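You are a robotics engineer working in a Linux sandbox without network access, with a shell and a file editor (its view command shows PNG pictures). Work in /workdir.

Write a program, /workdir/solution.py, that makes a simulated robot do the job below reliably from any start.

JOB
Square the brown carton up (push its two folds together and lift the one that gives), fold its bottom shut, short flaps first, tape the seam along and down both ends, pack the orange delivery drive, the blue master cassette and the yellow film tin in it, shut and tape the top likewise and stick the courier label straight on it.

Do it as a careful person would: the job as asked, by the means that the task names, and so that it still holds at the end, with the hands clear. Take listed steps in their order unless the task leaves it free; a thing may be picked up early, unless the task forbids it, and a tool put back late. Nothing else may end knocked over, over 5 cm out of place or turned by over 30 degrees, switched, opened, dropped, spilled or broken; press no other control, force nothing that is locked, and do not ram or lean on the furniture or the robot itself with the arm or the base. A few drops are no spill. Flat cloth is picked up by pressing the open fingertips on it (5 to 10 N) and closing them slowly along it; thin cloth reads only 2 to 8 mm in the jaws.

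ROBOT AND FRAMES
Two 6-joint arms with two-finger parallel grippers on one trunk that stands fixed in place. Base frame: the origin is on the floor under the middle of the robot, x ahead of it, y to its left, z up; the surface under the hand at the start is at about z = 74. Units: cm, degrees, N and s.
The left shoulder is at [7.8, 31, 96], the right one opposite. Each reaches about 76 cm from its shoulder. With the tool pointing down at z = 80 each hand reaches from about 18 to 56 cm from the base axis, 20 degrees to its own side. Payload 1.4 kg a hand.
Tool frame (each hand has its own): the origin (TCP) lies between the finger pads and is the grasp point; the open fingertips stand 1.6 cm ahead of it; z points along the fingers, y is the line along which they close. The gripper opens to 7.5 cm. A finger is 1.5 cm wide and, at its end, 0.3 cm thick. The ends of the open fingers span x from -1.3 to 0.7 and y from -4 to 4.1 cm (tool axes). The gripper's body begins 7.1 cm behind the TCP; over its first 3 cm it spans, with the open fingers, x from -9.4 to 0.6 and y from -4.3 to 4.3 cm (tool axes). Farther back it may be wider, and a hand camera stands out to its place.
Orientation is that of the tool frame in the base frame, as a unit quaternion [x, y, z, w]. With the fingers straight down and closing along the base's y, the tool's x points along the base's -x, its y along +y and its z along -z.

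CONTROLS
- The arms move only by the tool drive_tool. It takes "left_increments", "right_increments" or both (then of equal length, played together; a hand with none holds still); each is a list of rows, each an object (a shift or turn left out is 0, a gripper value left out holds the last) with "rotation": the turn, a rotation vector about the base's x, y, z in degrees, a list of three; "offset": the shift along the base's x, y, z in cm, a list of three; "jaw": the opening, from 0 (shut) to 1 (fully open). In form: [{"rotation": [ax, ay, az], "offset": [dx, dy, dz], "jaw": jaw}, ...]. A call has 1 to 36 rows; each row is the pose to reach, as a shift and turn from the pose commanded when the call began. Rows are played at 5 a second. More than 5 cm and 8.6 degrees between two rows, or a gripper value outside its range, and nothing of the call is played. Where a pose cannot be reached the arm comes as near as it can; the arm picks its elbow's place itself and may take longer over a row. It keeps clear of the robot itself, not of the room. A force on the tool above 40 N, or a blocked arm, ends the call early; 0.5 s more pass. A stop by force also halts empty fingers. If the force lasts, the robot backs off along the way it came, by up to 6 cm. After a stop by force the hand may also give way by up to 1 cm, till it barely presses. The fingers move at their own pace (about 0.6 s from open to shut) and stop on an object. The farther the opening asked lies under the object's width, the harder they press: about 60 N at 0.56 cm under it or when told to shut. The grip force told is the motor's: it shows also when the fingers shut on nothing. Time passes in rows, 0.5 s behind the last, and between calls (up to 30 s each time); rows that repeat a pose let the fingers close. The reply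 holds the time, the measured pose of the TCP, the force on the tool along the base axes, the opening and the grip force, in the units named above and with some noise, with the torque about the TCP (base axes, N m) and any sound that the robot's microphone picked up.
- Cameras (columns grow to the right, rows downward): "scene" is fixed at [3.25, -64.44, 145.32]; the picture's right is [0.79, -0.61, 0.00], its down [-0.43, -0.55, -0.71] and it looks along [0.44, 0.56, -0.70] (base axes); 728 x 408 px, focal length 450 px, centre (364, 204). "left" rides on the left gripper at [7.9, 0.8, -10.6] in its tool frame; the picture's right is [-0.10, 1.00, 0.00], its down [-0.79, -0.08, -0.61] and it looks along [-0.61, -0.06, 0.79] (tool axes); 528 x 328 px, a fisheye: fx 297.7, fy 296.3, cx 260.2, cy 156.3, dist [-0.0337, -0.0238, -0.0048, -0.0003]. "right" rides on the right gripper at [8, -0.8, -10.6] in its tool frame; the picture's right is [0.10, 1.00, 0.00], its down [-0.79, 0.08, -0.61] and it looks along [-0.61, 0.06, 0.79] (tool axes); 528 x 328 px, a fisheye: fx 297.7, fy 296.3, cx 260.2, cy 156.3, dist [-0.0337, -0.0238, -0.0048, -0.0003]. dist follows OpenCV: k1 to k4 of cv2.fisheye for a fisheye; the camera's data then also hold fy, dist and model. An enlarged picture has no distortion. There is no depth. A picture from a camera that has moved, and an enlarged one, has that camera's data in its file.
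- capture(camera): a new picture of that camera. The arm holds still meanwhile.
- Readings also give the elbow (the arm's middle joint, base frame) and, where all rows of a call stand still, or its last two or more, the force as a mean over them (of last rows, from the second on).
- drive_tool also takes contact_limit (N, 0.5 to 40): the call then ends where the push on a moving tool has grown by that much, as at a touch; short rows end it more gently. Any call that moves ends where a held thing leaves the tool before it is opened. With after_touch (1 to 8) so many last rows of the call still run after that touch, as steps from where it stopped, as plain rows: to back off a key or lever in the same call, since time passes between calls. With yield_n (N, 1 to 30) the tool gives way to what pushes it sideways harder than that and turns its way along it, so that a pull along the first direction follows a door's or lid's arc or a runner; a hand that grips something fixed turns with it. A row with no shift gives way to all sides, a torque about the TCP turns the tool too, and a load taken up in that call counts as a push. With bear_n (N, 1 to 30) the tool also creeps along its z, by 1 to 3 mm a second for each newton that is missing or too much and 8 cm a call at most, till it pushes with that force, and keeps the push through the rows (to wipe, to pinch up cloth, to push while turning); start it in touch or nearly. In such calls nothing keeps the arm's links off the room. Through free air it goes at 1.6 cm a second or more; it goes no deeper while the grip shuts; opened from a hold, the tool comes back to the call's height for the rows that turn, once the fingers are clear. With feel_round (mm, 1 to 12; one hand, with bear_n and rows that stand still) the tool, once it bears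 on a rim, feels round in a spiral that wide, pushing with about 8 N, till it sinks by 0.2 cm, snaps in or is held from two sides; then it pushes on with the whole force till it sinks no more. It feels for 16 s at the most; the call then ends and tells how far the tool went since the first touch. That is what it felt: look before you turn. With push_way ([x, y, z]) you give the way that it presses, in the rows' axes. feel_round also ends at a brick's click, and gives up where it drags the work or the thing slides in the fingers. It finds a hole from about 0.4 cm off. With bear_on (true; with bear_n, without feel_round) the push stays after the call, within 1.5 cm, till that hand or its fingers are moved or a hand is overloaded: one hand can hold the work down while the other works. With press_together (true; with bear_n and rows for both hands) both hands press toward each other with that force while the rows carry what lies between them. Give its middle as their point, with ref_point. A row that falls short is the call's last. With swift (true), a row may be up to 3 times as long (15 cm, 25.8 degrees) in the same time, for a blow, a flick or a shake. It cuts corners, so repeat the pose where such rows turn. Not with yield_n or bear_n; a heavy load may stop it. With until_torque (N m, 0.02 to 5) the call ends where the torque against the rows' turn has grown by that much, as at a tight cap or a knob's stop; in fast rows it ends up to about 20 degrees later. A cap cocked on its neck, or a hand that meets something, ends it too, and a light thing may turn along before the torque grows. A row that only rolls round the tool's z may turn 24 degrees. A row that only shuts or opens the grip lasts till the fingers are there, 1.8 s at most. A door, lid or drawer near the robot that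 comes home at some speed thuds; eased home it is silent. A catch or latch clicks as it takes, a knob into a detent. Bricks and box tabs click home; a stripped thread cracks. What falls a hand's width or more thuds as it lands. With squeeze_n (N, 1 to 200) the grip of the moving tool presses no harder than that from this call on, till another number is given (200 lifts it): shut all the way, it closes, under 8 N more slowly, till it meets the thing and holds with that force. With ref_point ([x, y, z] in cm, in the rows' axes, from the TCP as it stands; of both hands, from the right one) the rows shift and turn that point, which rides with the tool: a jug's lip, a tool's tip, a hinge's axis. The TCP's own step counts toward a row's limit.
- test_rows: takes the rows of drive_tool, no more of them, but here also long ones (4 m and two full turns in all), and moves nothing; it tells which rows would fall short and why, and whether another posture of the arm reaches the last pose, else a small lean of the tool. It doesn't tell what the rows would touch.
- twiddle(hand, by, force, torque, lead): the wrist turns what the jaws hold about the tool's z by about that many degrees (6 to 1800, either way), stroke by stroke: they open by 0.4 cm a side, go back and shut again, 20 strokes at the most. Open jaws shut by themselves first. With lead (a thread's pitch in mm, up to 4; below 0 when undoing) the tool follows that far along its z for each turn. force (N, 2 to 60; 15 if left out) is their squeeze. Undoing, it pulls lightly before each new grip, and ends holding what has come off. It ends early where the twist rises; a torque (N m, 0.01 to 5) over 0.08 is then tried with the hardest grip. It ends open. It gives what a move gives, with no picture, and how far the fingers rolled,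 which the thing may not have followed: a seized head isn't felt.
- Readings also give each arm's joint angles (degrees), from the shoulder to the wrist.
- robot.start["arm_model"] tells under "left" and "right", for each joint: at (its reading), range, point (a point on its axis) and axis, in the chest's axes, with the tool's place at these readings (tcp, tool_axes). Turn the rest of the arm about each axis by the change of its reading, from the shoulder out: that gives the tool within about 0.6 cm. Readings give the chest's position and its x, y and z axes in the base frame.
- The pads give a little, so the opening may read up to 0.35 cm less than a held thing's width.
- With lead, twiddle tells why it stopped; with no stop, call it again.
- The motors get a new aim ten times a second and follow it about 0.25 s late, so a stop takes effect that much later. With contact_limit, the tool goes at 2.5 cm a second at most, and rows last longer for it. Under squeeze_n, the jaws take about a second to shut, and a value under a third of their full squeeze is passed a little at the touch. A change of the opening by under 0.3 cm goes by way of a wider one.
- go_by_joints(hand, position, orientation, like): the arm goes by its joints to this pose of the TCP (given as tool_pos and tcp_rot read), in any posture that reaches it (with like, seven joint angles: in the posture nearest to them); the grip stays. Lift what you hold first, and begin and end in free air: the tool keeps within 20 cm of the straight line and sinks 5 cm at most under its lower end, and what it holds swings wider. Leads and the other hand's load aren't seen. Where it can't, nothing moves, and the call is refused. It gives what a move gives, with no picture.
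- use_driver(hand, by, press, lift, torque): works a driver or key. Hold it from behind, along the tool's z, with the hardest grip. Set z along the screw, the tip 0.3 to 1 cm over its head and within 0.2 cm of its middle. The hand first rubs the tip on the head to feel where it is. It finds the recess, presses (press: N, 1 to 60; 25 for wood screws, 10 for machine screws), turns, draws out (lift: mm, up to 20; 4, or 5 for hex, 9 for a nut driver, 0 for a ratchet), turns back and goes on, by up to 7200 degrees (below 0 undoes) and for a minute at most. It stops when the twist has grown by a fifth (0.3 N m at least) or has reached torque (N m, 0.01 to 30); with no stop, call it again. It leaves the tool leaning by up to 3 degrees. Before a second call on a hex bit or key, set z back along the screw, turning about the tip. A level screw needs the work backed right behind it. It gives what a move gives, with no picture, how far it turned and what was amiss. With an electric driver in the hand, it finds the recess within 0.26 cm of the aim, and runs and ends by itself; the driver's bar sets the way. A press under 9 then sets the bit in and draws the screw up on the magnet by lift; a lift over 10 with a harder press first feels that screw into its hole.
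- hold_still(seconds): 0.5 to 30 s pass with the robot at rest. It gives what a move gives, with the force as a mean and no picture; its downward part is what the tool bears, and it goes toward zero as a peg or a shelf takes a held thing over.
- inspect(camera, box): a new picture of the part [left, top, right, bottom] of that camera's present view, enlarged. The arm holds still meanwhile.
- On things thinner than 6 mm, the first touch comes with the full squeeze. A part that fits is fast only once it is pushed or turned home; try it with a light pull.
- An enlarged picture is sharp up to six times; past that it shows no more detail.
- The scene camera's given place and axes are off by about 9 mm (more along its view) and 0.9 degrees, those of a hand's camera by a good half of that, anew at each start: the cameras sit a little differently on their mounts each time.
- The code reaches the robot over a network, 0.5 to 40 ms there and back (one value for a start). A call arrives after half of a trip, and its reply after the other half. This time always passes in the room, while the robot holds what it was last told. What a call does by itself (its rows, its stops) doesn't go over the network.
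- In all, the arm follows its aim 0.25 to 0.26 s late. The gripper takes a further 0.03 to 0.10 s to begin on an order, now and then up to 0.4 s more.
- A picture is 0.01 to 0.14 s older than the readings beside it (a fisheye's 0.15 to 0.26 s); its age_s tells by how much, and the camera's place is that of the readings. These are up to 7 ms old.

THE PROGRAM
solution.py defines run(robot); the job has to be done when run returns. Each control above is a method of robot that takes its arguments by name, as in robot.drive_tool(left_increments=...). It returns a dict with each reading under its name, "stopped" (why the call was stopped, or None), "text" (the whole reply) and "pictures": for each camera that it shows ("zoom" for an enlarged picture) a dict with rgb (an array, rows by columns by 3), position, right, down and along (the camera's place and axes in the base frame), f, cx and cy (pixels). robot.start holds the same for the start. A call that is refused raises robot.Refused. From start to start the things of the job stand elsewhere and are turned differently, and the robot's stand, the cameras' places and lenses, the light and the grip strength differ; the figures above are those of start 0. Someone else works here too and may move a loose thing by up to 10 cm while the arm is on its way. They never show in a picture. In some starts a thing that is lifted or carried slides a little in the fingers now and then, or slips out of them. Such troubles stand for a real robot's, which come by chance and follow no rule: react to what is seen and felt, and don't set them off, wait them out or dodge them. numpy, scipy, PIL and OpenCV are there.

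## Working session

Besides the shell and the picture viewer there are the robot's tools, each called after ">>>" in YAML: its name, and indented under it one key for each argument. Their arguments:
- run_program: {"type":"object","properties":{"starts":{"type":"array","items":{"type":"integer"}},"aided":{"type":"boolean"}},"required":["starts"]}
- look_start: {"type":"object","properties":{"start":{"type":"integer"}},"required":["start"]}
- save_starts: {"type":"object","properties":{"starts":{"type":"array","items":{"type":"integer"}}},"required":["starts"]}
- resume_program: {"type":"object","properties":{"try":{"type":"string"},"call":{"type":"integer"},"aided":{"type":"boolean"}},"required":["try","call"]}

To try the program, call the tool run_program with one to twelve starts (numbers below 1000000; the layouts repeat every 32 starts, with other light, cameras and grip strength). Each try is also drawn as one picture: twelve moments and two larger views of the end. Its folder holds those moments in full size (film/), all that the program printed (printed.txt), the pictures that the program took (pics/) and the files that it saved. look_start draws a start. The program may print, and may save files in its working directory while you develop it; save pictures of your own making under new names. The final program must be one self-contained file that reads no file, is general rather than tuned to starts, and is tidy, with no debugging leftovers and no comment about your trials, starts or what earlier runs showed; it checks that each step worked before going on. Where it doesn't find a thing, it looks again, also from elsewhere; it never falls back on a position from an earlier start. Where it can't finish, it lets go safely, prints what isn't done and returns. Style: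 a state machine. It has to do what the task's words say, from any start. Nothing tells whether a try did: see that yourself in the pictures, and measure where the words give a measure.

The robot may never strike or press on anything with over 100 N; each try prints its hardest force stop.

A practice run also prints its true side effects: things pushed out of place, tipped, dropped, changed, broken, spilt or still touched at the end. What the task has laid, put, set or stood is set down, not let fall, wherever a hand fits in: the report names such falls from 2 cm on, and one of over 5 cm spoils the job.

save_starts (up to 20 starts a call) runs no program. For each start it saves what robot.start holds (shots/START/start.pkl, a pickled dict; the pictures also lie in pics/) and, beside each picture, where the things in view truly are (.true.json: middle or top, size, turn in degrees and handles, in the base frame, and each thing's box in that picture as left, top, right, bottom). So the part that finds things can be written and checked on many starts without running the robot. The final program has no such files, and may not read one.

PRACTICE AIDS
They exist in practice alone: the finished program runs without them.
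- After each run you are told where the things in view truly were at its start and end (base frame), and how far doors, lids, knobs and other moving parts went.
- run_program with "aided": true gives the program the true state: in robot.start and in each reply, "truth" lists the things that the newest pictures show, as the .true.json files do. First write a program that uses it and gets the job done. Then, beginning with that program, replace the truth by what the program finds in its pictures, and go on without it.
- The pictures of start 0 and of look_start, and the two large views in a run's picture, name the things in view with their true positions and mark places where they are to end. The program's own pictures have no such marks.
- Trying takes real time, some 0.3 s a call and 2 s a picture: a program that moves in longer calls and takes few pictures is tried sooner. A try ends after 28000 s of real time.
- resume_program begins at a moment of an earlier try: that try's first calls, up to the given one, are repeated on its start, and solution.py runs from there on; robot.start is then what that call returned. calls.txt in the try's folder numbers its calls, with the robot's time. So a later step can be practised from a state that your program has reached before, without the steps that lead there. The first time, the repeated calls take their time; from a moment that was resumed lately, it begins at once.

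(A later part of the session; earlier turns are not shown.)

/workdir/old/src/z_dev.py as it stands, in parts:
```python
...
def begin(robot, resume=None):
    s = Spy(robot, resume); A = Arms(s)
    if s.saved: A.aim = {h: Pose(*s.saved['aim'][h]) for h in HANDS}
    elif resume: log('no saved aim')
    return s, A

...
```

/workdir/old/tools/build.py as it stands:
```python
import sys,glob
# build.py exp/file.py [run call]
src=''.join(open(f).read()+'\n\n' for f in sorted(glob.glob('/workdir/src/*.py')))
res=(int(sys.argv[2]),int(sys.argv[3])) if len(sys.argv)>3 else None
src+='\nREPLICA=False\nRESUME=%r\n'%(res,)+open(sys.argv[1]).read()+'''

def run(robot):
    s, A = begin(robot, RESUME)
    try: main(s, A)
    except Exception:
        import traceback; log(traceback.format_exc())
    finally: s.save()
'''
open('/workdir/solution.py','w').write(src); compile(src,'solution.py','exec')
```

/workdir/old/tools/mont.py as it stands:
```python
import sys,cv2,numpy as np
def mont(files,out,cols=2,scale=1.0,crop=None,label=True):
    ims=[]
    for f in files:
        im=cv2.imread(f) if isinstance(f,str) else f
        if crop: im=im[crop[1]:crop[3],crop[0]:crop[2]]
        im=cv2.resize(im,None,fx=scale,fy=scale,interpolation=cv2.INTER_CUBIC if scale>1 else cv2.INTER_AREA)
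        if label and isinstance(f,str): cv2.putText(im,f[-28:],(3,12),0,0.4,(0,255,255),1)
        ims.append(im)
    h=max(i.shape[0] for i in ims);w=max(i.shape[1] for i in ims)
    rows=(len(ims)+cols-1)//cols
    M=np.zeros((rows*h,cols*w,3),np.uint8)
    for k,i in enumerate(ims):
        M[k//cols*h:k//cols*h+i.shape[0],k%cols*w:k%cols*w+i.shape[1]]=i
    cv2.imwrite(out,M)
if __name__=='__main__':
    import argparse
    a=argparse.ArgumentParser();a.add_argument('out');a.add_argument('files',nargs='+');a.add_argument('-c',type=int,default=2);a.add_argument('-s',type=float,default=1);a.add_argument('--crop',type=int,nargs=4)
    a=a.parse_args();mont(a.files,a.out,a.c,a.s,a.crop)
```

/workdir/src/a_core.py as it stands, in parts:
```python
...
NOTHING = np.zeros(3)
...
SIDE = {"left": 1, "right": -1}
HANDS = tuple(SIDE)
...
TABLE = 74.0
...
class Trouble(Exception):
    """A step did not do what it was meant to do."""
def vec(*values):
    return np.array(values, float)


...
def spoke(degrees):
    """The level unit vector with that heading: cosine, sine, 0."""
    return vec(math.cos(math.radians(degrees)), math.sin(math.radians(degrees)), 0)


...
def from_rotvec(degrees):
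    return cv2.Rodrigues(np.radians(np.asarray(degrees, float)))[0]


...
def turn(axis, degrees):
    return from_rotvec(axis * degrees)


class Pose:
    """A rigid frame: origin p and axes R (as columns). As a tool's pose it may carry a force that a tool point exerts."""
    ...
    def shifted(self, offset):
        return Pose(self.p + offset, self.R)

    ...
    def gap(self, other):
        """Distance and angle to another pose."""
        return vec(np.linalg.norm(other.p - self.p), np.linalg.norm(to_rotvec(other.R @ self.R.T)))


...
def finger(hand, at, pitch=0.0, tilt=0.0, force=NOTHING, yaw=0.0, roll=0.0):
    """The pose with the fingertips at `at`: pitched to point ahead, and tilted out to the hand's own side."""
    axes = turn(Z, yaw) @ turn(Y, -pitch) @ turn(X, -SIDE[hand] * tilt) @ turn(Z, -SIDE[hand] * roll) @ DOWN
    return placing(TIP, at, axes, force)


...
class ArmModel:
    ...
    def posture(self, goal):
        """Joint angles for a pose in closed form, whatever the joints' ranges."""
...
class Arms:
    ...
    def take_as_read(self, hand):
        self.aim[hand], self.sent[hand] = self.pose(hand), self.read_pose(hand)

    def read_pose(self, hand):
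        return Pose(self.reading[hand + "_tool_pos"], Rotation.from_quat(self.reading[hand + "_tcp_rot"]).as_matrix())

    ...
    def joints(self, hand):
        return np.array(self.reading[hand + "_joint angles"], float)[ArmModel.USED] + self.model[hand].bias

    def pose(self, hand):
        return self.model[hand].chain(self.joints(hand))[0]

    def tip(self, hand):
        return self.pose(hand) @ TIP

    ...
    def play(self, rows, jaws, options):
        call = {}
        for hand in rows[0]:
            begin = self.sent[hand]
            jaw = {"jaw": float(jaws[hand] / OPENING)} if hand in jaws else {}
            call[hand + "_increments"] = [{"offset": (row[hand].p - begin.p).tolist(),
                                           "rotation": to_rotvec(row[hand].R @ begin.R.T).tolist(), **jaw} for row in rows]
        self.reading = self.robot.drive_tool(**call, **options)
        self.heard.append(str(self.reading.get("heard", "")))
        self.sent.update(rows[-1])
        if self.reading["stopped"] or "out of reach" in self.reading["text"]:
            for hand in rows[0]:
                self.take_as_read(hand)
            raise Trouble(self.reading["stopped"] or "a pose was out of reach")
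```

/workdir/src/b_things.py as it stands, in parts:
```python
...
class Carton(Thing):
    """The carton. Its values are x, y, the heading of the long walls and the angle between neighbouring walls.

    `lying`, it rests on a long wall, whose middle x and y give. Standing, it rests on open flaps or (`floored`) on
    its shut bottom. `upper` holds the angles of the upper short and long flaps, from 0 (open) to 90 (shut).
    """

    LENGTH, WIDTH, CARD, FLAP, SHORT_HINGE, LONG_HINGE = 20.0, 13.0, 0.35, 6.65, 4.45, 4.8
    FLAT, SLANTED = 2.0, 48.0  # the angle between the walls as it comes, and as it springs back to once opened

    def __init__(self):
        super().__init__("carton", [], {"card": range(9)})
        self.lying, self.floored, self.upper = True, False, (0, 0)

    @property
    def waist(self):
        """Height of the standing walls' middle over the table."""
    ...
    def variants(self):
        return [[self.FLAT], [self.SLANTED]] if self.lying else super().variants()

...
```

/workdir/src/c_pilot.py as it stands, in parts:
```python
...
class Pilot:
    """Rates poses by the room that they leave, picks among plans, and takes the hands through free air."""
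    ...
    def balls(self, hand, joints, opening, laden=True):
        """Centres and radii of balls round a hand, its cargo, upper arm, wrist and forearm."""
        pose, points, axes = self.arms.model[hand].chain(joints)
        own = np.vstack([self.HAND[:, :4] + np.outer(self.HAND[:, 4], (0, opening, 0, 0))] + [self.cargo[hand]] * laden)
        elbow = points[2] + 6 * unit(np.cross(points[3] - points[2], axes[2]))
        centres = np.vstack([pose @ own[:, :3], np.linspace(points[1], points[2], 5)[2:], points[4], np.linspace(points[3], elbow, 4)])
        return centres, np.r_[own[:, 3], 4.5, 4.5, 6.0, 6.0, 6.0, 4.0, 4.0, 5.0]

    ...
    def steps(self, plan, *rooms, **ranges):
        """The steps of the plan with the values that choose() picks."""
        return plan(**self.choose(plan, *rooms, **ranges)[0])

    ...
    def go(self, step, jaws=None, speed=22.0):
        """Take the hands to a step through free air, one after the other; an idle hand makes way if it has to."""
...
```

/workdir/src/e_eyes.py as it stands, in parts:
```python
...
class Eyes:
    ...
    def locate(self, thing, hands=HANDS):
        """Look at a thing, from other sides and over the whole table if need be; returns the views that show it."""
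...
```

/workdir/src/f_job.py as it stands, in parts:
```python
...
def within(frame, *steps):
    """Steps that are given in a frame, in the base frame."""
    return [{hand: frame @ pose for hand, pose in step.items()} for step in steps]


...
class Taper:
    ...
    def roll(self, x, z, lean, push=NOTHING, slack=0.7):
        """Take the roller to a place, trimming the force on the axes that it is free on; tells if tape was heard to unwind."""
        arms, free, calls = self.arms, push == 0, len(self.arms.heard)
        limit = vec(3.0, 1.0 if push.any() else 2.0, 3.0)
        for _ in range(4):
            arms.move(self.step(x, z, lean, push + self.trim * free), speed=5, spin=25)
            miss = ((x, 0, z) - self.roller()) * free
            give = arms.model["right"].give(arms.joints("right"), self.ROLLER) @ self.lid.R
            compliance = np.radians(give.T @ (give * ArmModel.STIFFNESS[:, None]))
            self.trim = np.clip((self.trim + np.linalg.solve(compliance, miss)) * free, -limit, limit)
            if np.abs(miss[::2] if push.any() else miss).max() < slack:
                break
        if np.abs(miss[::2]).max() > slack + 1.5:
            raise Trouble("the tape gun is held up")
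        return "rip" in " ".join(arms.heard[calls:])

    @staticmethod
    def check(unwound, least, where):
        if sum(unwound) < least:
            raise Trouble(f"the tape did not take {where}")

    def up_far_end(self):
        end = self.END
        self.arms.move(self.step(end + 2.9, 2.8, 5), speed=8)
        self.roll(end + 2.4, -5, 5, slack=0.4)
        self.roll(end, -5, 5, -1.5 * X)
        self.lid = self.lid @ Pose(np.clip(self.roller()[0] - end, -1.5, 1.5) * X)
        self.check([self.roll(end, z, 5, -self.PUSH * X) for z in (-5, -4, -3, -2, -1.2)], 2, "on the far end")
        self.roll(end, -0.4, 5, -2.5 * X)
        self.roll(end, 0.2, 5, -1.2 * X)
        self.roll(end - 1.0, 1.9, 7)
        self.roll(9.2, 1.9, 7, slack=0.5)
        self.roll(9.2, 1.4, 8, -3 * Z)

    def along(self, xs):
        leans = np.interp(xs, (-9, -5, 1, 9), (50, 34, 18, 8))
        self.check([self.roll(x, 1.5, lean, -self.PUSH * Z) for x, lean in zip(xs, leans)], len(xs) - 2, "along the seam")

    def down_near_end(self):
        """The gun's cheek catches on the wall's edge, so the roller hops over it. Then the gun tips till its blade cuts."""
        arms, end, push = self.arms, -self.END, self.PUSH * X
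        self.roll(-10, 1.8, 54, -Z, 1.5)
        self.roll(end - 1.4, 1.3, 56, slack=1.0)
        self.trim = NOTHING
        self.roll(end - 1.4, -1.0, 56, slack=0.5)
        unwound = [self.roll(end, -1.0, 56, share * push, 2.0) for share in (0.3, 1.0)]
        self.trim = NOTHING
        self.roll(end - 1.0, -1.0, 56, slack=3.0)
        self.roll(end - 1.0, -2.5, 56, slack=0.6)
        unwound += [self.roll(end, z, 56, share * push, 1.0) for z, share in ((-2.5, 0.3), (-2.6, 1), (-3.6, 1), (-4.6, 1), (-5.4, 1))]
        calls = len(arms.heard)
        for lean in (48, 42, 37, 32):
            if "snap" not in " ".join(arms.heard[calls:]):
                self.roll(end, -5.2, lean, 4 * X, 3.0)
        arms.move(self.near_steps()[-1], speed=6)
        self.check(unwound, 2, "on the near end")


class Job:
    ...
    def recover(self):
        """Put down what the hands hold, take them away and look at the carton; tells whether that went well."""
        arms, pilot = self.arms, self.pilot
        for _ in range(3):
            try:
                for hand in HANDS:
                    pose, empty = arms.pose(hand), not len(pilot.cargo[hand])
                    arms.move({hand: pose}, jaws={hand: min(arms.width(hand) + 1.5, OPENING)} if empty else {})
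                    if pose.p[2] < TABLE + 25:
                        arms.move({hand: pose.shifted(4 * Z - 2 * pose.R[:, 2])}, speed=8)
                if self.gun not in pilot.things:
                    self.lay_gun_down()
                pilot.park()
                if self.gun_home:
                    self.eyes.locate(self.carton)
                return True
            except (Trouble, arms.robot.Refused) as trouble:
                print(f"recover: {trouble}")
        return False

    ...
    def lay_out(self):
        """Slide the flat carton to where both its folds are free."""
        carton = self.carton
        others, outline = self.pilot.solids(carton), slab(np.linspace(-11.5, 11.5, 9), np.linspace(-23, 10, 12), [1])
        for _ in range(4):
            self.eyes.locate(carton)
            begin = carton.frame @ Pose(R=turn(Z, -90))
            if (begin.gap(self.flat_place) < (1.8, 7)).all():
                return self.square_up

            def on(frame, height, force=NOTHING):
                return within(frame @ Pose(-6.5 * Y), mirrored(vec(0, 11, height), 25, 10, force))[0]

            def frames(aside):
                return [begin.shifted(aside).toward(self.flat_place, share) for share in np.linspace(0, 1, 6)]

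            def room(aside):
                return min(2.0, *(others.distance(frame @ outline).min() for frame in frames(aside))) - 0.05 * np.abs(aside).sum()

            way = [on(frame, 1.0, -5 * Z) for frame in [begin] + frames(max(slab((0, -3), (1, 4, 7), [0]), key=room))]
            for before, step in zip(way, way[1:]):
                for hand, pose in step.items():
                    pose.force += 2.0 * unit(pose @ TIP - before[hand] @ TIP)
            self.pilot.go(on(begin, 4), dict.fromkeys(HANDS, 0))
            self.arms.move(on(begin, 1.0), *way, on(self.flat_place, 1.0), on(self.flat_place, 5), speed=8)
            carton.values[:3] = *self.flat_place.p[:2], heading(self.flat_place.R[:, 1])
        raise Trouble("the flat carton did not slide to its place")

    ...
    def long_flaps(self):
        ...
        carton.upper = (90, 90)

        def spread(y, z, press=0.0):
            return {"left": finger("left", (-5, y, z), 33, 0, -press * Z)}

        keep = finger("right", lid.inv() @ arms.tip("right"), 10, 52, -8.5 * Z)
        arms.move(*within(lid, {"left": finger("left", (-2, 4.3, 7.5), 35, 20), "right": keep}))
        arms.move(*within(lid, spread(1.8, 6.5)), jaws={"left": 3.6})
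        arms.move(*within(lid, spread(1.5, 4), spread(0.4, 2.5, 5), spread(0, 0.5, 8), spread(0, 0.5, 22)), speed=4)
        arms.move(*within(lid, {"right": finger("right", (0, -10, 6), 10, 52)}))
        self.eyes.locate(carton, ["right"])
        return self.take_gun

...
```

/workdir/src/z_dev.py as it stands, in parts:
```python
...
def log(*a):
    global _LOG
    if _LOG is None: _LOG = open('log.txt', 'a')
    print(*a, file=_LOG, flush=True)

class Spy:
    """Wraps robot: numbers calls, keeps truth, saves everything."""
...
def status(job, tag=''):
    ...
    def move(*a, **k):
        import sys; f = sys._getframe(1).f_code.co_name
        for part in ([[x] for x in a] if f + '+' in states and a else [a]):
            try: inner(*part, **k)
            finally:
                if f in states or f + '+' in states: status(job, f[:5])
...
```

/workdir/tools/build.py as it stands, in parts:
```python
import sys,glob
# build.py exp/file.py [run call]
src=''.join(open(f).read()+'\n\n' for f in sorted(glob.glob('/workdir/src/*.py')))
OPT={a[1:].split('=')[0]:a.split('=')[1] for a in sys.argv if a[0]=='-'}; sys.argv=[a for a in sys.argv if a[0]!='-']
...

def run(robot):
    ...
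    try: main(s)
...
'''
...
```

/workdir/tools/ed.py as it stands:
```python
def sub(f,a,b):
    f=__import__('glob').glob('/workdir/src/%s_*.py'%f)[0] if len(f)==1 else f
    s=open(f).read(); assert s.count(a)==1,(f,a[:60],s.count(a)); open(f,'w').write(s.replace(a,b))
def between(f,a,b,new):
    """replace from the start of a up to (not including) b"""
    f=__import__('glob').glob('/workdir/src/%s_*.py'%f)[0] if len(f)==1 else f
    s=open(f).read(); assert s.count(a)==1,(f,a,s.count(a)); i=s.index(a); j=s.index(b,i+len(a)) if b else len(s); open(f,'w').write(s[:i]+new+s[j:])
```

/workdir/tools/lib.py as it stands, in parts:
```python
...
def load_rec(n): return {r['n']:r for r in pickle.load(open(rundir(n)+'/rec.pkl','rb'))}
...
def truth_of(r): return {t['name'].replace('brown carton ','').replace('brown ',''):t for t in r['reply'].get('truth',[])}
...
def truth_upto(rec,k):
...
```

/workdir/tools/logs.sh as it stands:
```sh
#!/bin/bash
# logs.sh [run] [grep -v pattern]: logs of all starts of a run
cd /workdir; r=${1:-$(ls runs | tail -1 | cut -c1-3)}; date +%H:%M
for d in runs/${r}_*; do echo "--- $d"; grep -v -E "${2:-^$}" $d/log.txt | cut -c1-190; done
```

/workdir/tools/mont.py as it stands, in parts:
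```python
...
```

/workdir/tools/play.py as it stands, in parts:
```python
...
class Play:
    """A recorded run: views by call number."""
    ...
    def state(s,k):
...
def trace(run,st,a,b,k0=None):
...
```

```bash
cd /workdir && tools/logs.sh
```

```text
08:36
--- runs/065_start2
#301 t414 pack  box 38.1,6.9,79.0 y-41 r-0 p-0 th87 bot 100?/101/90?/90? top 0/1/0/1
#302 t416 pack  box 38.1,6.9,79.0 y-41 r-0 p-0 th87 bot 100?/101/90?/90? top 0/1/0/1
#303 t417 pack  box 38.1,6.9,79.0 y-41 r-0 p-0 th87 bot 100?/101/90?/90? top 0/1/0/1
#305 t426 pack L[3.7,-1.0,-4.3] F0,-0,1 w5.5|  box 38.1,6.9,79.0 y-41 r-0 p-0 th87 bot 100?/101/90?/90? top 0/1/0/1
#306 t427 pack L[3.7,-1.0,-7.8] F1,-1,-1 w5.5|  box 38.1,6.9,79.0 y-41 r-0 p-0 th87 bot 100?/101/90?/90? top 0/1/0/1
#307 t428 pack L[3.8,-1.2,-7.8] F1,-1,-1 w6.5|  box 38.1,6.9,79.0 y-41 r-0 p-0 th87 bot 100?/101/90?/90? top 0/1/0/1
#308 t431 pack L[3.9,-1.1,9.7] F-0,0,1 w6.5|  box 38.1,6.9,79.0 y-41 r-0 p-0 th87 bot 100?/101/90?/90? top 0/1/0/1
#315 t438 == pack L[-1.0,14.1,13.6] F-0,0,-1 w7.5| R[-16.6,0.2,10.7] F-0,-0,0 w7.5|  box 38.1,6.9,79.0 y-41 r-0 p-0 th87 bot 100?/101/90?/90? top 0/1/0/1
   ['4.0,-1.2,-2.8 t4']
#325 t450 pack L[22.3,3.9,-9.2] F0,0,-1 w7.5|  box 38.1,6.9,79.0 y-41 r-0 p-0 th87 bot 94/101/90/90? top 0/1?/0/1
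#326 t451 pack L[22.4,3.9,-9.3] F-0,0,-1 w5.4|  box 38.1,6.9,79.0 y-41 r-0 p-0 th87 bot 94/101/90/90? top 0/1?/0/1
#327 t452 pack L[22.1,4.0,-5.5] F-0,-0,2 w5.4|  box 38.1,6.9,79.0 y-41 r-0 p-0 th87 bot 94/101/90/90? top 0/1?/0/1
#329 t458 pack L[-5.0,-0.9,-3.9] F-1,-0,-1 w5.4|  box 38.1,6.9,79.0 y-41 r-0 p-0 th87 bot 94/101/90/90? top 0/1/0/1
#330 t460 pack L[-5.1,-1.0,-7.3] F-2,-2,-3 w5.4|  box 38.1,6.9,79.0 y-41 r-0 p-0 th87 bot 94/97/90/90? top 0/1/0/1
#331 t461 pack L[-5.2,-0.9,-7.5] F-1,-1,-2 w6.5|  box 38.1,6.9,79.0 y-41 r-0 p-0 th87 bot 94/97/90/90? top 0/1/0/1
#332 t463 pack L[-5.2,-1.2,9.6] F1,0,1 w6.5|  box 38.1,6.9,79.0 y-41 r-0 p-0 th87 bot 94/97/90/90? top 0/1/0/1
  #339 see carton  0.82 err 0.2,0.2,-0.4,-4.1
#339 t470 == pack L[-0.9,14.4,13.5] F0,0,1 w7.5| R[-16.7,-0.1,10.3] F-1,-0,2 w7.5|  box 38.1,6.9,79.0 y-41 r0 p0 th87 bot 94/97/90?/90? top 0/1/0/1
   ['4.0,-1.2,-2.8 t4', '-5.2,-1.2,-2.6 t7']
#349 t483 pack  box 38.1,6.9,79.0 y-41 r0 p0 th87 bot 94/97/90/90 top 0/1/0/1
#350 t484 pack  box 38.1,6.9,79.0 y-41 r-0 p-0 th87 bot 94/97/90/90 top 0/1?/0/1
#351 t486 pack  box 38.1,6.9,79.0 y-41 r-0 p-0 th87 bot 94/97/90/90 top 0/1?/0/1
#353 t495 pack L[2.7,-1.0,-1.9] F1,-0,-0 w5.1|  box 38.1,6.9,79.0 y-41 r0 p0 th87 bot 94/97/90/90 top 0/1/0/1
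#354 t496 pack L[2.7,-1.1,-5.6] F1,-1,-1 w5.1|  box 38.1,6.9,79.0 y-41 r0 p0 th87 bot 94/97/90/90 top 0/1/0/1
#355 t497 pack L[2.7,-1.2,-5.6] F1,-1,-2 w6.2|  box 38.1,6.9,79.0 y-41 r0 p0 th87 bot 93/97/90/90 top 0/1/0/1
#356 t499 pack L[2.7,-1.1,9.5] F-1,1,2 w6.2|  box 38.1,6.9,79.0 y-41 r0 p0 th87 bot 93/97/90/90 top 0/1/0/1
#363 t507 == pack L[-1.1,14.0,13.5] F-0,0,0 w7.5| R[-16.9,-0.0,10.6] F-1,-0,1 w7.5|  box 38.1,6.9,79.0 y-41 r0 p0 th87 bot 93/97/90?/90? top 0/1/0/1
   ['4.0,-1.2,-2.8 t4', '-5.2,-1.2,-2.6 t7', '0.9,-1.2,-0.7 t5']
#376 t528 == short_flaps L[0.2,13.2,12.9] F-0,0,2 w7.5| R[-16.8,0.4,10.4] F0,0,0 w7.4|  box 37.6,7.8,79.0 y-36 r0 p-0 th87 bot 90/93/90?/90? top 91/95/0/-1
  #399 stopped: stopped in row 9 (left hand): the arm was blocked (hand on something outside); the commanded pose is now the measured one
!! #399 long_flaps: stopped in row 9 (left hand): the arm was blocked (hand on something outside); the commanded pose is now the measured one
#399 t566    L[-5.7,0.9,1.2] F2,-1,-26 w3.6| R[-5.4,-10.7,7.4] F0,-0,0 w7.5|  box 42.6,-3.0,79.0 y-117 r0 p0 th87 bot 89/90/90?/90 top 90/93/83/76
!! #400 Not done: long_flaps and the steps after it.
cpu 9
```

```bash
cd /workdir && python3 - <<'E'
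import sys; sys.path.insert(0,'/workdir/tools')
from play import *
trace(65,2,395,399,376)
rec=load_rec((65,2))
for k in (397,398,399): print(k,rec[k]['reply']['left_joint angles'],rec[k]['reply']['left_wrist_torque'],list(rec[k]['args']))
print(np.array([r['offset']+r['rotation'] for r in rec[398]['args']['left_increments']])[::3])
trace(60,2,171,176,176)
E
python3 tools/mont.py tmp/a.png runs/065_start2/my/400_scene.png runs/065_start2/my/364_scene.png -c 2
```

```text
#395 n4 l 41.8,2.0,17.6 F4,-2,1 r 42.1,-4.3,9.9 F2,-0,9 box 42.1,-2.5,79.0 y-117 r0 p0 th87 bot 90/90/90?/90 top 91/94/90/44 
#396 n3 l 37.8,1.3,16.6 F-1,0,0 r 42.1,-4.2,9.9 F1,0,9 box 42.1,-2.5,79.0 y-117 r0 p0 th87 bot 90/90/90?/90 top 90/94/90/44 
#397 n14 l 35.8,1.1,9.6 F-1,4,23 r 42.1,-4.2,9.9 F1,1,8 box 42.1,-2.5,79.0 y-117 r0 p0 th87 bot 90/90/90?/90 top 90/93/90/88 
#398 n4 l 35.8,1.2,9.6 F-1,3,22 r 38.7,-11.1,15.6 F2,0,-2 box 42.1,-2.5,79.0 y-117 r0 p0 th87 bot 90/90/90?/90 top 90/93/90/88 
#399 n9 l 37.1,0.5,11.0 F0,2,4 r 33.7,-9.9,17.0 F1,0,-0 box 42.6,-3.0,79.0 y-117 r0 p0 th87 bot 89/90/90?/90 top 90/93/83/76 
397 [46.9, 20.4, 0.0, 112.1, 17.7, 99.7, 18.9] [-0.15, -0.02, -0.07] ['left_increments']
398 [46.9, 20.3, 0.0, 112.3, 17.7, 99.7, 18.9] [-0.16, 0.02, 0.01] ['right_increments']
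399 [46.7, 19.2, 0.0, 111.8, 15.5, 100.9, 18.6] [-0.02, -0.05, 0.02] ['right_increments']Traceback (most recent call last):
  File "<stdin>", line 6, in <module>
KeyError: 'left_increments'
```

View /workdir/tmp/a.png

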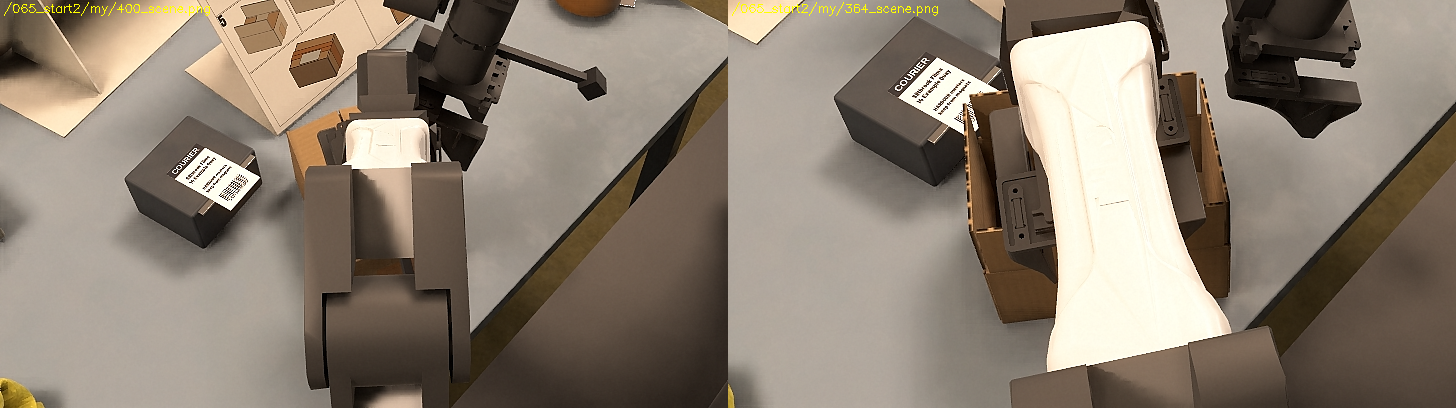

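```bash
cd /workdir && python3 - <<'E'
import sys; sys.path.insert(0,'/workdir/tools')
from ed import *
sub('c','''        centres = np.vstack([pose @ own[:, :3], np.linspace(points[1], points[2], 5)[2:], points[4], np.linspace(points[3], elbow, 4)])
        return centres, np.r_[own[:, 3], 4.5, 4.5, 6.0, 6.0, 6.0, 4.0, 4.0, 5.0]''','''        wrist = points[4] + np.outer((-3.5, 2.0), SIDE[hand] * axes[4])
        centres = np.vstack([pose @ own[:, :3], np.linspace(points[1], points[2], 5)[2:], wrist, np.linspace(points[3], elbow, 4)])
        return centres, np.r_[own[:, 3], 4.5, 4.5, 6.0, 4.0, 4.5, 6.0, 4.0, 4.0, 5.0]''')
from play import *
P=Play(65,2); P.state(376); A=P.A
for k in range(377,400):
    r=P.rec[k]
    for h in HANDS:
        if h+'_increments' in r['args']:
            if k==399:
                A.reading=P.rec[398]['reply']; L=P.job.pilot.balls('left',A.joints('left'),3.6)
                print('lag',A.sent['left'].p-A.read_pose('left').p,A.sent['left'].gap(A.read_pose('left')))
                for i,row in enumerate(r['args'][h+'_increments']):
                    q=A.model[h].seat@Pose(A.sent[h].p+row['offset'],from_rotvec(row['rotation'])@A.sent[h].R); R=P.job.pilot.balls(h,A.model[h].posture(q)+A.model[h].bias,7.5)
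                    d=np.linalg.norm(L[0][:,None]-R[0],axis=-1)-L[1][:,None]-R[1]; print(i+1,q.p,'%.1f'%d.min(),np.unravel_index(d.argmin(),d.shape))
            row=r['args'][h+'_increments'][-1]; A.sent[h]=Pose(A.sent[h].p+row['offset'],from_rotvec(row['rotation'])@A.sent[h].R)
print(P.rec[399]['reply']['text'][:300])
E
grep -h "stopped" runs/*/log.txt | cut -c1-150 | sort | uniq -c | grep blocked
```

```text
lag [-6.43  5.36 -6.62] [10.67 19.82]
1 [ 36.89 -11.57  90.25] 4.1 (np.int64(7), np.int64(0))
2 [ 36.51 -10.97  90.12] 3.4 (np.int64(7), np.int64(2))
3 [ 35.96 -10.55  90.2 ] 2.6 (np.int64(7), np.int64(2))
4 [ 35.29 -10.3   90.48] 2.1 (np.int64(7), np.int64(2))
5 [ 34.54 -10.21  90.95] 1.7 (np.int64(11), np.int64(4))
6 [ 33.77 -10.25  91.62] 1.4 (np.int64(19), np.int64(6))
7 [ 32.99 -10.41  92.46] -0.4 (np.int64(19), np.int64(6))
8 [ 32.24 -10.67  93.47] -2.1 (np.int64(19), np.int64(6))
9 [ 31.52 -10.99  94.63] -3.5 (np.int64(19), np.int64(6))
t: 565.9
left_tool_pos: [36.72, -0.0, 87.11]
left_tcp_rot: [0.205, 0.931, -0.078, 0.291]
left_force: [0.2, 1.6, 4.2]
left_wrist_torque: [-0.02, -0.05, 0.02]
left_width: 3.63
left_grip_force: 1.8
left_joint angles: [46.7, 19.2, 0.0, 111.8, 15.5, 100.9, 18.6]
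left_elbow: [13.3, 22.17, 120.89]
right_to
      1   #114 stopped: stopped in row 1 (right hand): the arm was blocked (hand on something outside); the commanded pose is now the measured one
      1   #116 stopped: stopped in row 1 (right hand): the arm was blocked (hand on something outside); the commanded pose is now the measured one
      1   #28 stopped: stopped in row 4 (left hand): the arm was blocked (hand on something outside); the commanded pose is now the measured one
      1   #399 stopped: stopped in row 9 (left hand): the arm was blocked (hand on something outside); the commanded pose is now the measured one
      1 ! Trouble('stopped in row 1 (right hand): the arm was blocked (hand on something outside); the commanded pose is now the measured one') ['trial:1840',
      1 !! #116 square_up: stopped in row 1 (right hand): the arm was blocked (hand on something outside); the commanded pose is now the measured one
      1 !! #399 long_flaps: stopped in row 9 (left hand): the arm was blocked (hand on something outside); the commanded pose is now the measured one
      1 <run_path>.Trouble: stopped in row 4 (left hand): the arm was blocked (hand on something outside); the commanded pose is now the measured one
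```

```bash
cd /workdir && cat > tmp/t6.py <<'E'
import sys; sys.path.insert(0,'/workdir/tools')
from play import *
out=set()
for d in sorted(glob.glob('runs/0[1-6]*')):
    try: rec=pickle.load(open(d+'/rec.pkl','rb'))
    except Exception: continue
    y=rec[0]['reply']
    if rec[0]['n']!=0 or 'arm_model' not in y: continue
    rd=lambda y,h: Pose(y[h+'_tool_pos'],Rotation.from_quat(y[h+'_tcp_rot']).as_matrix())
    sent={h:rd(y,h) for h in HANDS}
    for r in rec[1:]:
        y=r['reply']
        if 'left_tool_pos' not in y: continue
        for h in HANDS:
            if h+'_increments' in r['args']:
                rows=r['args'][h+'_increments']; row=rows[-1]; sent[h]=Pose(sent[h].p+row.get('offset',NOTHING),from_rotvec(row.get('rotation',NOTHING))@sent[h].R)
            g=sent[h].gap(rd(y,h)); blocked=y['stopped'] and 'blocked' in y['stopped'] and h in y['stopped']
            if blocked: print('BLOCK',d,r['n'],h,'before',last[h],'new',sent[h].gap(rd(prev,h)),prev[h+'_force'])
            elif not y['stopped'] and 'out of reach' not in y['text'] and (g>(9,19)).any(): out.add((round(g[0],1),round(g[1]),r['n'],h))
        if y['stopped'] or 'out of reach' in y['text']: sent={h:rd(y,h) for h in HANDS}
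        last={h:sent[h].gap(rd(y,h)) for h in HANDS}; prev=y
o=sorted({(a,b,h) for a,b,n,h in out})[::-1]; print([(float(a),b,h[0]) for a,b,h in o[:12]]); print([(float(a),b,h[0]) for a,b,h in sorted(o,key=lambda x:-x[1])[:8]])
E
python3 tmp/t6.py
```

```text
BLOCK runs/043_start8 28 left before [1.18 1.64] new [12.63 18.3 ] [-3.8, 2.6, 1.9]
BLOCK runs/056_start5 114 right before [ 9.67 20.65] new [10.77 22.97] [-0.4, -18.0, 5.5]
BLOCK runs/060_start5 116 right before [12.64 26.94] new [13.7  29.26] [-2.7, -23.6, 7.8]
BLOCK runs/065_start2 399 left before [10.67 19.82] new [10.67 19.82] [-0.6, 3.0, 22.1]
[(13.4, 28, 'r'), (12.9, 27, 'r'), (12.7, 27, 'r'), (12.6, 27, 'r'), (11.7, 25, 'r'), (11.6, 25, 'r'), (11.3, 24, 'r'), (11.2, 23, 'r'), (11.0, 22, 'r'), (10.8, 23, 'r'), (10.8, 22, 'l'), (10.8, 21, 'l')]
[(13.4, 28, 'r'), (12.9, 27, 'r'), (12.7, 27, 'r'), (12.6, 27, 'r'), (11.7, 25, 'r'), (11.6, 25, 'r'), (11.3, 24, 'r'), (11.2, 23, 'r')]
```

```bash
cd /workdir
python3 - <<'E'
import sys; sys.path.insert(0,'/workdir/tools')
from ed import *
between('f','''    @staticmethod
    def popping''','''    @staticmethod
    def clasping''','''    @staticmethod
    def popping(anchor, span=33.0):
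        """Steps that push the flat carton against the left fingertips, lift its right fold and push ever harder."""
        def step(angle, length, push):
            along = turn(X, -angle) @ -Y
            return {"left": finger("left", 0.1 * Z, 10, 30 + 0.5 * angle, 0.6 * push * along[1] * Y - (3 + 0.3 * push) * Z),
                    "right": finger("right", length * along + 0.1 * Z, 10, 18 - 1.9 * angle, -push * along - 2 * Z * (angle == 0))}

        over = {"left": finger("left", 4 * Z, 10, 30), "right": finger("right", (0, -36.4, 4), 10, 18)}
        phases = ([over, step(0, 36.4, 0)], [step(0, span, 1), step(0, span, 8)],
                  [step(angle, span, 8) for angle in (5, 10, 15, 20)], [step(20, span, push) for push in range(12, 27, 2)])
        return [within(anchor, *phase) for phase in phases]

    @staticmethod
    def widening(anchor, corner):
        """Steps that come down beside the partly opened carton, push its raised fold on past square, and let go."""
        def step(angle, push=0.0):
            c, s, _ = spoke(angle)
            return {"left": finger("left", 0.1 * Z, 10, 50, vec(0, -0.6 * push / s, -4)),
                    "right": finger("right", (0, -21 - 13 * c, max(13 * s - 2.3, 0.8)), 10, -3, push / s * Y)}

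        def away(y):
            return {"left": finger("left", (0, 3.5, 5), 10, 50), "right": finger("right", (0, y, 14), 10, 0)}

        phases = ([away(-36), step(corner)], [step(angle, 3.6) for angle in np.linspace(corner, 100, 5)], [step(70, 1), step(52), away(-31)])
        return [within(anchor, *phase) for phase in phases]

    def pop(self, anchor):
        """Push the folds together till the creases give; returns the frame of the left fingertips."""
        arms = self.arms

        def span():
            return np.linalg.norm(arms.tip("left") - arms.tip("right"))

        lower, close, *_ = self.popping(anchor)
        self.pilot.go(lower[0], dict.fromkeys(HANDS, 0))
        arms.move(lower[1], speed=6)
        arms.move(*close, speed=3)
        if not 30.0 < span() < 33.8:
            raise Trouble("the flat carton is not between the fingertips")
        anchor = Pose((*arms.tip("left")[:2], TABLE), anchor.R)
        *_, lift, harder = self.popping(anchor, span())
        arms.move(lift[0], speed=3)
        arms.move(*lift[1:], speed=6)
        for step in harder:
            before = span()
            arms.move(step, speed=4)
            if span() < min(before - 0.8, 30.5):
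                return anchor
        arms.move(*lift[::-1], *close[::-1], *lower[::-1], speed=6)
        raise Trouble("the folds did not give")

    def square_up(self):
        carton, arms = self.carton, self.arms
        anchor = carton.frame @ Pose(11.6 * X, turn(Z, -90))
        if carton.values[3] < carton.AJAR:
            _, push, leave = self.widening(self.pop(anchor), 58)
        else:
            (over, beside), push, leave = self.widening(anchor @ Pose(-0.6 * Y), carton.values[3])
            self.pilot.go(over, dict.fromkeys(HANDS, 0))
            arms.move(beside, speed=6)
        arms.move(*push, speed=6)
        arms.move(*leave, speed=8)
        carton.values[3] = carton.SLANTED
        self.eyes.locate(carton)
        if carton.values[3] < 35:
            raise Trouble("the carton did not open")
        return self.stand_up

''')
sub('b','''FLAT, SLANTED = 2.0, 48.0  # the angle between the walls as it comes, and as it springs back to once opened''','''FLAT, AJAR, SLANTED = 2.0, 14.0, 48.0  # between the walls: as it comes, once the creases have given, and sprung back from square''')
sub('b','[[self.FLAT], [self.SLANTED]] if','[[self.FLAT], [self.SLANTED / 2], [self.SLANTED]] if')
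sub('f','''            if (begin.gap(self.flat_place) < (1.8, 7)).all():''','''            if (begin.gap(self.flat_place) < (1.8, 7)).all() or carton.values[3] > carton.AJAR:''')
E
python3 tools/build.py exp/a2.py 65:2 376 -r=0 -v=stick_label,tidy -t=stick_label
```

```text
(no output)
```

>>> resume_program:
  try: "065_start2"
  call: 376
  aided: true

```text
start 2: the program ran to its end; ended at 565 s after 23 calls; force stops 0; side effects: cc carton back top is still touched; cc carton front top is still touched; picture: runs/066_start2/film.png
truly, at the start (base frame, cm): brown carton middle [39.4, -21.0, 74.2], turned -83.0 degrees; orange delivery drive middle [31.7, -2.7, 75.0], turned -84.0 degrees; brown carton inside top [35.2, -21.5, 80.8], turned -83.0 degrees; blue master cassette middle [40.3, -2.5, 74.8], turned -101.0 degrees; yellow film tin middle [49.2, -4.3, 75.0], turned 149.0 degrees; courier label middle [57.5, 8.2, 81.5], turned -79.0 degrees; brown carton left bottom flap middle [31.3, -18.4, 74.8], turned to 0.0 degrees (shut 90.0, open 0.0); brown carton front bottom flap middle [31.3, -22.0, 74.2], turned to 0.0 degrees (shut 90.0, open 0.0); brown carton left wall middle [39.0, -17.5, 74.8], turned to 2.0 degrees (shut 90.0, open 0.0); brown carton back bottom flap middle [32.8, -34.9, 75.0], turned to 0.0 degrees (shut 90.0, open 0.0); brown carton left top flap middle [46.7, -16.6, 74.8], turned to 0.0 degrees (shut 90.0, open 0.0); brown carton back wall middle [40.9, -33.9, 75.0], turned to 178.0 degrees (shut 90.0, open 0.0); brown carton front top flap middle [47.5, -20.1, 74.2], turned to 0.0 degrees (shut 90.0, open 0.0); yellow t-shirt middle [47.8, 46.3, 77.2], its own corners (two of the hem, then the upper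 outer ends) [[45.4, 43.6, 74.1], [46.4, 49.4, 74.1], [44.9, 55.4, 74.1], [52.4, 41.6, 74.1]], the middle of its top edge [49.0, 48.0, 79.8], 20% lying open; brown carton back top flap middle [49.0, -33.0, 75.0], turned to 0.0 degrees (shut 90.0, open 0.0); carton leaflet middle [71.7, -25.0, 87.3], turned -88.0 degrees
truly, at the end (base frame, cm): brown carton middle [39.8, -9.1, 79.0], turned 153.0 degrees; orange delivery drive middle [45.4, -5.4, 75.7], turned -30.0 degrees; blue master cassette middle [43.0, -4.2, 77.6], turned -30.0 degrees; courier label middle [57.5, 8.2, 81.5], turned -79.0 degrees; brown carton right top flap middle [36.4, 0.2, 83.2], turned to 93.5 degrees (shut 90.0, open 0.0); brown carton back top flap middle [43.8, 0.2, 84.5], turned to 77.3 degrees (shut 90.0, open 0.0); brown carton right wall middle [33.4, 1.6, 79.0], turned to 87.0 degrees (shut 90.0, open 0.0); brown carton front top flap middle [41.3, -6.1, 84.2], turned to 83.2 degrees (shut 90.0, open 0.0); brown carton back wall middle [45.2, 3.1, 79.0], turned to 93.0 degrees (shut 90.0, open 0.0); brown carton right bottom flap middle [36.5, 0.2, 74.6], turned to 90.0 degrees (shut 90.0, open 0.0); brown carton back bottom flap middle [43.7, 0.2, 74.2], turned to 90.3 degrees (shut 90.0, open 0.0); brown carton left top flap middle [48.6, -6.2, 83.4], turned to 90.0 degrees (shut 90.0, open 0.0); brown carton left bottom flap middle [48.6, -6.2, 74.6], turned to 89.9 degrees (shut 90.0, open 0.0); brown carton left wall middle [51.7, -7.5, 79.0], turned to 87.0 degrees (shut 90.0, open 0.0); label feeder middle [60.8, 8.8, 77.7], turned -79.0 degrees; carton leaflet middle [71.7, -25.0, 87.3], turned -88.0 degrees
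truly, parts that move: brown carton left bottom flap turns from 90 (shut) to 0 (open) degrees: 0 at the start, 0 to 100.9 on the way, 89.9 at the end; brown carton front bottom flap turns from 90 (shut) to 0 (open) degrees: 0 at the start, 0 to 90.6 on the way, 90.4 at the end; brown carton left wall turns from 90 (shut) to 0 (open) degrees: 2 at the start, 2 to 87 on the way, 87 at the end; brown carton back bottom flap turns from 90 (shut) to 0 (open) degrees: 0 at the start, 0 to 90.6 on the way, 90.3 at the end; brown carton left top flap turns from 90 (shut) to 0 (open) degrees: 0 at the start, 0 to 146.4 on the way, 90 at the end; brown carton back wall turns from 90 (shut) to 0 (open) degrees: 178 at the start, 93 to 178 on the way, 93 at the end; brown carton front top flap turns from 90 (shut) to 0 (open) degrees: 0 at the start, -0.8 to 90.4 on the way, 83.2 at the end; brown carton back top flap turns from 90 (shut) to 0 (open) degrees: 0 at the start, -1.5 to 90.5 on the way, 77.3 at the end
```

```bash
cd /workdir && tools/logs.sh
```

```text
08:43
--- runs/066_start2
  #398 stopped: stopped in row 9 (left hand): the arm was blocked (hand on something outside); the commanded pose is now the measured one
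!! #398 long_flaps: stopped in row 9 (left hand): the arm was blocked (hand on something outside); the commanded pose is now the measured one
#398 t565    L[-5.8,0.9,1.1] F2,-1,-26 w3.6| R[-5.4,-10.3,7.2] F-0,0,-0 w7.5|  box 42.5,-3.0,79.0 y-117 r0 p0 th87 bot 89/90/90?/90 top 90/93/83/77
!! #399 Not done: long_flaps and the steps after it.
cpu 2
```

```bash
cd /workdir && grep -h "== long_flaps" runs/0[56]*/log.txt | cut -c1-150; python3 - <<'E'
import sys; sys.path.insert(0,'/workdir/tools')
from play import *
P=Play(66,2); P.state(376); A=P.A
for k in range(391,398):
    r=P.rec[k]
    if r['name']=='drive_tool':
        A.reading=r['reply']; P.n=k; P.T=truth_upto(P.rec,k); P.fresh=set(truth_of(r)); P.carton=lambda:Spy.carton(P); import play; play.log=print; status(P.job)
E
```

```text
#172 t235 == long_flaps L[-6.0,-0.0,-0.3] F-0,0,-20 w3.6| R[-0.6,-10.0,5.7] F-1,-4,3 w0.0|  box 42.5,-2.4,85.4 y58 r0 p-180 th87 bot 96/95/90/90 top 0
#186 t246 == long_flaps L[-6.4,3.1,-2.1] F0,-0,-18 w3.6| R[0.3,-9.0,5.6] F-0,-1,1 w0.0|  box 40.0,-2.6,85.5 y63 r-1 p-179 th35 bot -13/0/1/1 top -1/0/
#174 t228 == long_flaps L[-5.6,0.1,-0.3] F-0,0,-21 w3.6| R[0.3,-10.1,5.8] F-0,-1,1 w0.0|  box 42.2,-2.9,85.4 y58 r0 p180 th87 bot 100/101/90/90 top 1/
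#178 t234 == long_flaps L[-6.4,0.2,-0.4] F1,0,-22 w3.6| R[-0.0,-10.2,5.4] F-0,-4,3 w0.0|  box 42.3,-2.4,85.4 y61 r0 p180 th87 bot 104/104/90/89
#177 t238 == long_flaps L[-6.1,0.6,-0.4] F0,0,-21 w3.6| R[0.1,-9.9,5.5] F-0,-4,3 w0.0|  box 42.2,-3.2,85.4 y61 r0 p180 th87 bot 104/104/90/90 top 0/0/
#391 t550  L[-0.8,9.3,4.4] F-17,33,-6 w0.0| R[-7.1,-15.5,10.7] F-1,3,-6 w7.5|  box 42.0,-2.5,79.0 y-116 r-0 p0 th87 bot 90/92/90?/90 top 91/95/0/-1
#392 t552  L[-0.9,9.2,4.3] F-17,34,-6 w0.0| R[0.7,-8.9,4.9] F-4,-11,-48 w0.0|  box 42.0,-2.5,79.0 y-116 r-0 p0 th87 bot 90/92/90?/90 top 91/95/0/-1
#393 t556  L[-0.9,1.4,-0.2] F-25,58,66 w0.0| R[0.4,-1.5,-0.0] F-13,-67,72 w0.0|  box 42.0,-2.5,79.0 y-116 r-0 p0 th87 bot 90/91/90?/90 top 91/95/90/90
#394 t557  L[-2.4,4.3,7.6] F-58,44,54 w0.0| R[0.5,-1.7,-0.1] F-4,-47,-29 w0.0|  box 42.0,-2.5,79.0 y-116 r-0 p0 th87 bot 90/90/90?/90 top 91/94/90/44
#395 t558  L[-5.7,1.6,6.5] F-57,7,64 w3.6| R[0.5,-1.7,-0.1] F-4,-47,-29 w0.0|  box 42.0,-2.5,79.0 y-116 r-0 p0 th87 bot 90/90/90?/90 top 90/94/90/44
#396 t562  L[-7.5,0.6,-0.5] F-73,7,112 w3.6| R[0.5,-1.7,-0.1] F-4,-47,-29 w0.0|  box 42.0,-2.5,79.0 y-116 r0 p0 th87 bot 90/90/90?/90 top 90/93/90/89
#397 t563  L[-7.4,0.5,-0.4] F-73,8,112 w3.6| R[0.8,-9.0,5.7] F-7,15,-72 w0.0|  box 42.0,-2.5,79.0 y-116 r0 p0 th87 bot 90/90/90?/90 top 90/93/90/89
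```

```bash
cd /workdir && python3 - <<'E'
import sys; sys.path.insert(0,'/workdir/tools')
from ed import *
sub('f','''        self.eyes.locate(carton, ["right"])
        return self.take_gun''','''        return self.take_gun''')
sub('f','finger("left", (-5, y, z), 33, 0, -press * Z)','finger("left", (-4.3, y, z), 33, 0, -press * Z)')
sub('f','spread(1.5, 4), spread(0.4, 2.5, 5), spread(0, 0.5, 8), spread(0, 0.5, 22)','spread(1.3, 4), spread(0.1, 2.5, 5), spread(-0.3, 0.5, 8), spread(-0.1, 0.5, 22)')
sub('a','''            for hand in rows[0]:
                self.take_as_read(hand)''','''            for hand in HANDS:
                self.take_as_read(hand)''')
sub('f','''                    if pose.p[2] < TABLE + 25:
                        arms.move({hand: pose.shifted(4 * Z - 2 * pose.R[:, 2])}, speed=8)
''','''                    for _ in range(4):
                        if arms.pose(hand).p[2] < min(pose.p[2] + 3.5, TABLE + 25):
                            arms.move({hand: arms.pose(hand).shifted(4 * Z - 2 * pose.R[:, 2])}, speed=8)
                            arms.take_as_read(hand)
''')
open('src/z_dev.py','a').write('''
_way = Pilot.way
def _logged_way(self, hand, *a):
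    r = _way(self, hand, *a); self._lacks = getattr(self, '_lacks', {}); self._lacks[id(r[0][0])] = r[1]; return r
Pilot.way = _logged_way
_go = Pilot.go
def _logged_go(self, *a, **k):
    import sys; A = self.arms; own = A.__dict__.get('move'); inner = A.move; who = sys._getframe(1).f_code.co_name
    def move(*steps, **kw):
        (h, p), = steps[0].items(); lack = self._lacks.get(id(p), 0)
        if lack > 3: log('  #%d LACK %.0f' % (A.robot.n, lack), who, h)
        inner(*steps, **kw)
    A.move = move
    try: _go(self, *a, **k)
    finally:
        del A.move; self.__dict__.pop('_lacks', None)
        if own: A.move = own
Pilot.go = _logged_go
''')
E
python3 tools/build.py exp/a2.py 65:2 376 -r=0 -v=stick_label,tidy -t=stick_label
```

```text
(no output)
```

>>> resume_program:
  try: "065_start2"
  call: 376
  aided: true

```text
start 2: the program ran to its end; ended at 731 s after 138 calls; force stops 0; side effects: none; picture: runs/067_start2/film.png
truly, at the start (base frame, cm): brown carton middle [39.4, -21.0, 74.2], turned -83.0 degrees; orange delivery drive middle [31.7, -2.7, 75.0], turned -84.0 degrees; brown carton inside top [35.2, -21.5, 80.8], turned -83.0 degrees; blue master cassette middle [40.3, -2.5, 74.8], turned -101.0 degrees; yellow film tin middle [49.2, -4.3, 75.0], turned 149.0 degrees; courier label middle [57.5, 8.2, 81.5], turned -79.0 degrees; brown carton left bottom flap middle [31.3, -18.4, 74.8], turned to 0.0 degrees (shut 90.0, open 0.0); brown carton front bottom flap middle [31.3, -22.0, 74.2], turned to 0.0 degrees (shut 90.0, open 0.0); brown carton left wall middle [39.0, -17.5, 74.8], turned to 2.0 degrees (shut 90.0, open 0.0); brown carton back bottom flap middle [32.8, -34.9, 75.0], turned to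 0.0 degrees (shut 90.0, open 0.0); brown carton left top flap middle [46.7, -16.6, 74.8], turned to 0.0 degrees (shut 90.0, open 0.0); brown carton back wall middle [40.9, -33.9, 75.0], turned to 178.0 degrees (shut 90.0, open 0.0); brown carton front top flap middle [47.5, -20.1, 74.2], turned to 0.0 degrees (shut 90.0, open 0.0); yellow t-shirt middle [47.8, 46.3, 77.2], its own corners (two of the hem, then the upper outer ends) [[45.4, 43.6, 74.1], [46.4, 49.4, 74.1], [44.9, 55.4, 74.1], [52.4, 41.6, 74.1]], the middle of its top edge [49.0, 48.0, 79.8], 20% lying open; brown carton back top flap middle [49.0, -33.0, 75.0], turned to 0.0 degrees (shut 90.0, open 0.0); carton leaflet middle [71.7, -25.0, 87.3], turned -88.0 degrees
truly, at the end (base frame, cm): brown carton middle [39.0, -8.7, 79.0], turned 154.0 degrees; courier label middle [42.3, -2.5, 84.0], turned -115.0 degrees; yellow t-shirt middle [47.8, 46.2, 77.1], its own corners (two of the hem, then the upper outer ends) [[45.4, 43.6, 74.1], [46.4, 49.4, 74.1], [44.9, 55.4, 74.1], [52.4, 41.6, 74.1]], the middle of its top edge [49.0, 47.6, 79.6], 20% lying open; red tape gun middle [42.9, -57.9, 76.9], turned 2.0 degrees; brown carton front top flap middle [40.5, -5.7, 83.8], turned to 90.3 degrees (shut 90.0, open 0.0); brown carton left top flap middle [47.8, -5.7, 83.4], turned to 89.9 degrees (shut 90.0, open 0.0); brown carton right top flap middle [35.6, 0.6, 83.3], turned to 92.1 degrees (shut 90.0, open 0.0); brown carton left wall middle [50.8, -7.0, 79.0], turned to 87.0 degrees (shut 90.0, open 0.0); brown carton right wall middle [32.5, 1.9, 79.0], turned to 87.0 degrees (shut 90.0, open 0.0); brown carton front bottom flap middle [40.5, -5.7, 74.2], turned to 90.0 degrees (shut 90.0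, open 0.0); brown carton back wall middle [44.3, 3.6, 79.0], turned to 93.0 degrees (shut 90.0, open 0.0); brown carton back top flap middle [42.9, 0.6, 83.8], turned to 90.3 degrees (shut 90.0, open 0.0); carton leaflet middle [71.7, -25.0, 87.3], turned -88.0 degrees; brown carton right bottom flap middle [35.6, 0.6, 74.5], turned to 89.6 degrees (shut 90.0, open 0.0); label feeder middle [60.8, 8.8, 77.7], turned -79.0 degrees
truly, parts that move: brown carton left bottom flap turns from 90 (shut) to 0 (open) degrees: 0 at the start, 0 to 90.1 on the way, 89.9 at the end; brown carton front bottom flap turns from 90 (shut) to 0 (open) degrees: 0 at the start, 0 to 90.3 on the way, 90 at the end; brown carton left wall turns from 90 (shut) to 0 (open) degrees: 2 at the start, 2 to 87 on the way, 87 at the end; brown carton back bottom flap turns from 90 (shut) to 0 (open) degrees: 0 at the start, 0 to 90.4 on the way, 90.2 at the end; brown carton left top flap turns from 90 (shut) to 0 (open) degrees: 0 at the start, 0 to 91.6 on the way, 89.9 at the end; brown carton back wall turns from 90 (shut) to 0 (open) degrees: 178 at the start, 93 to 178 on the way, 93 at the end; brown carton front top flap turns from 90 (shut) to 0 (open) degrees: 0 at the start, -0.5 to 90.4 on the way, 90.3 at the end; brown carton back top flap turns from 90 (shut) to 0 (open) degrees: 0 at the start, -1.5 to 90.5 on the way, 90.3 at the end
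```

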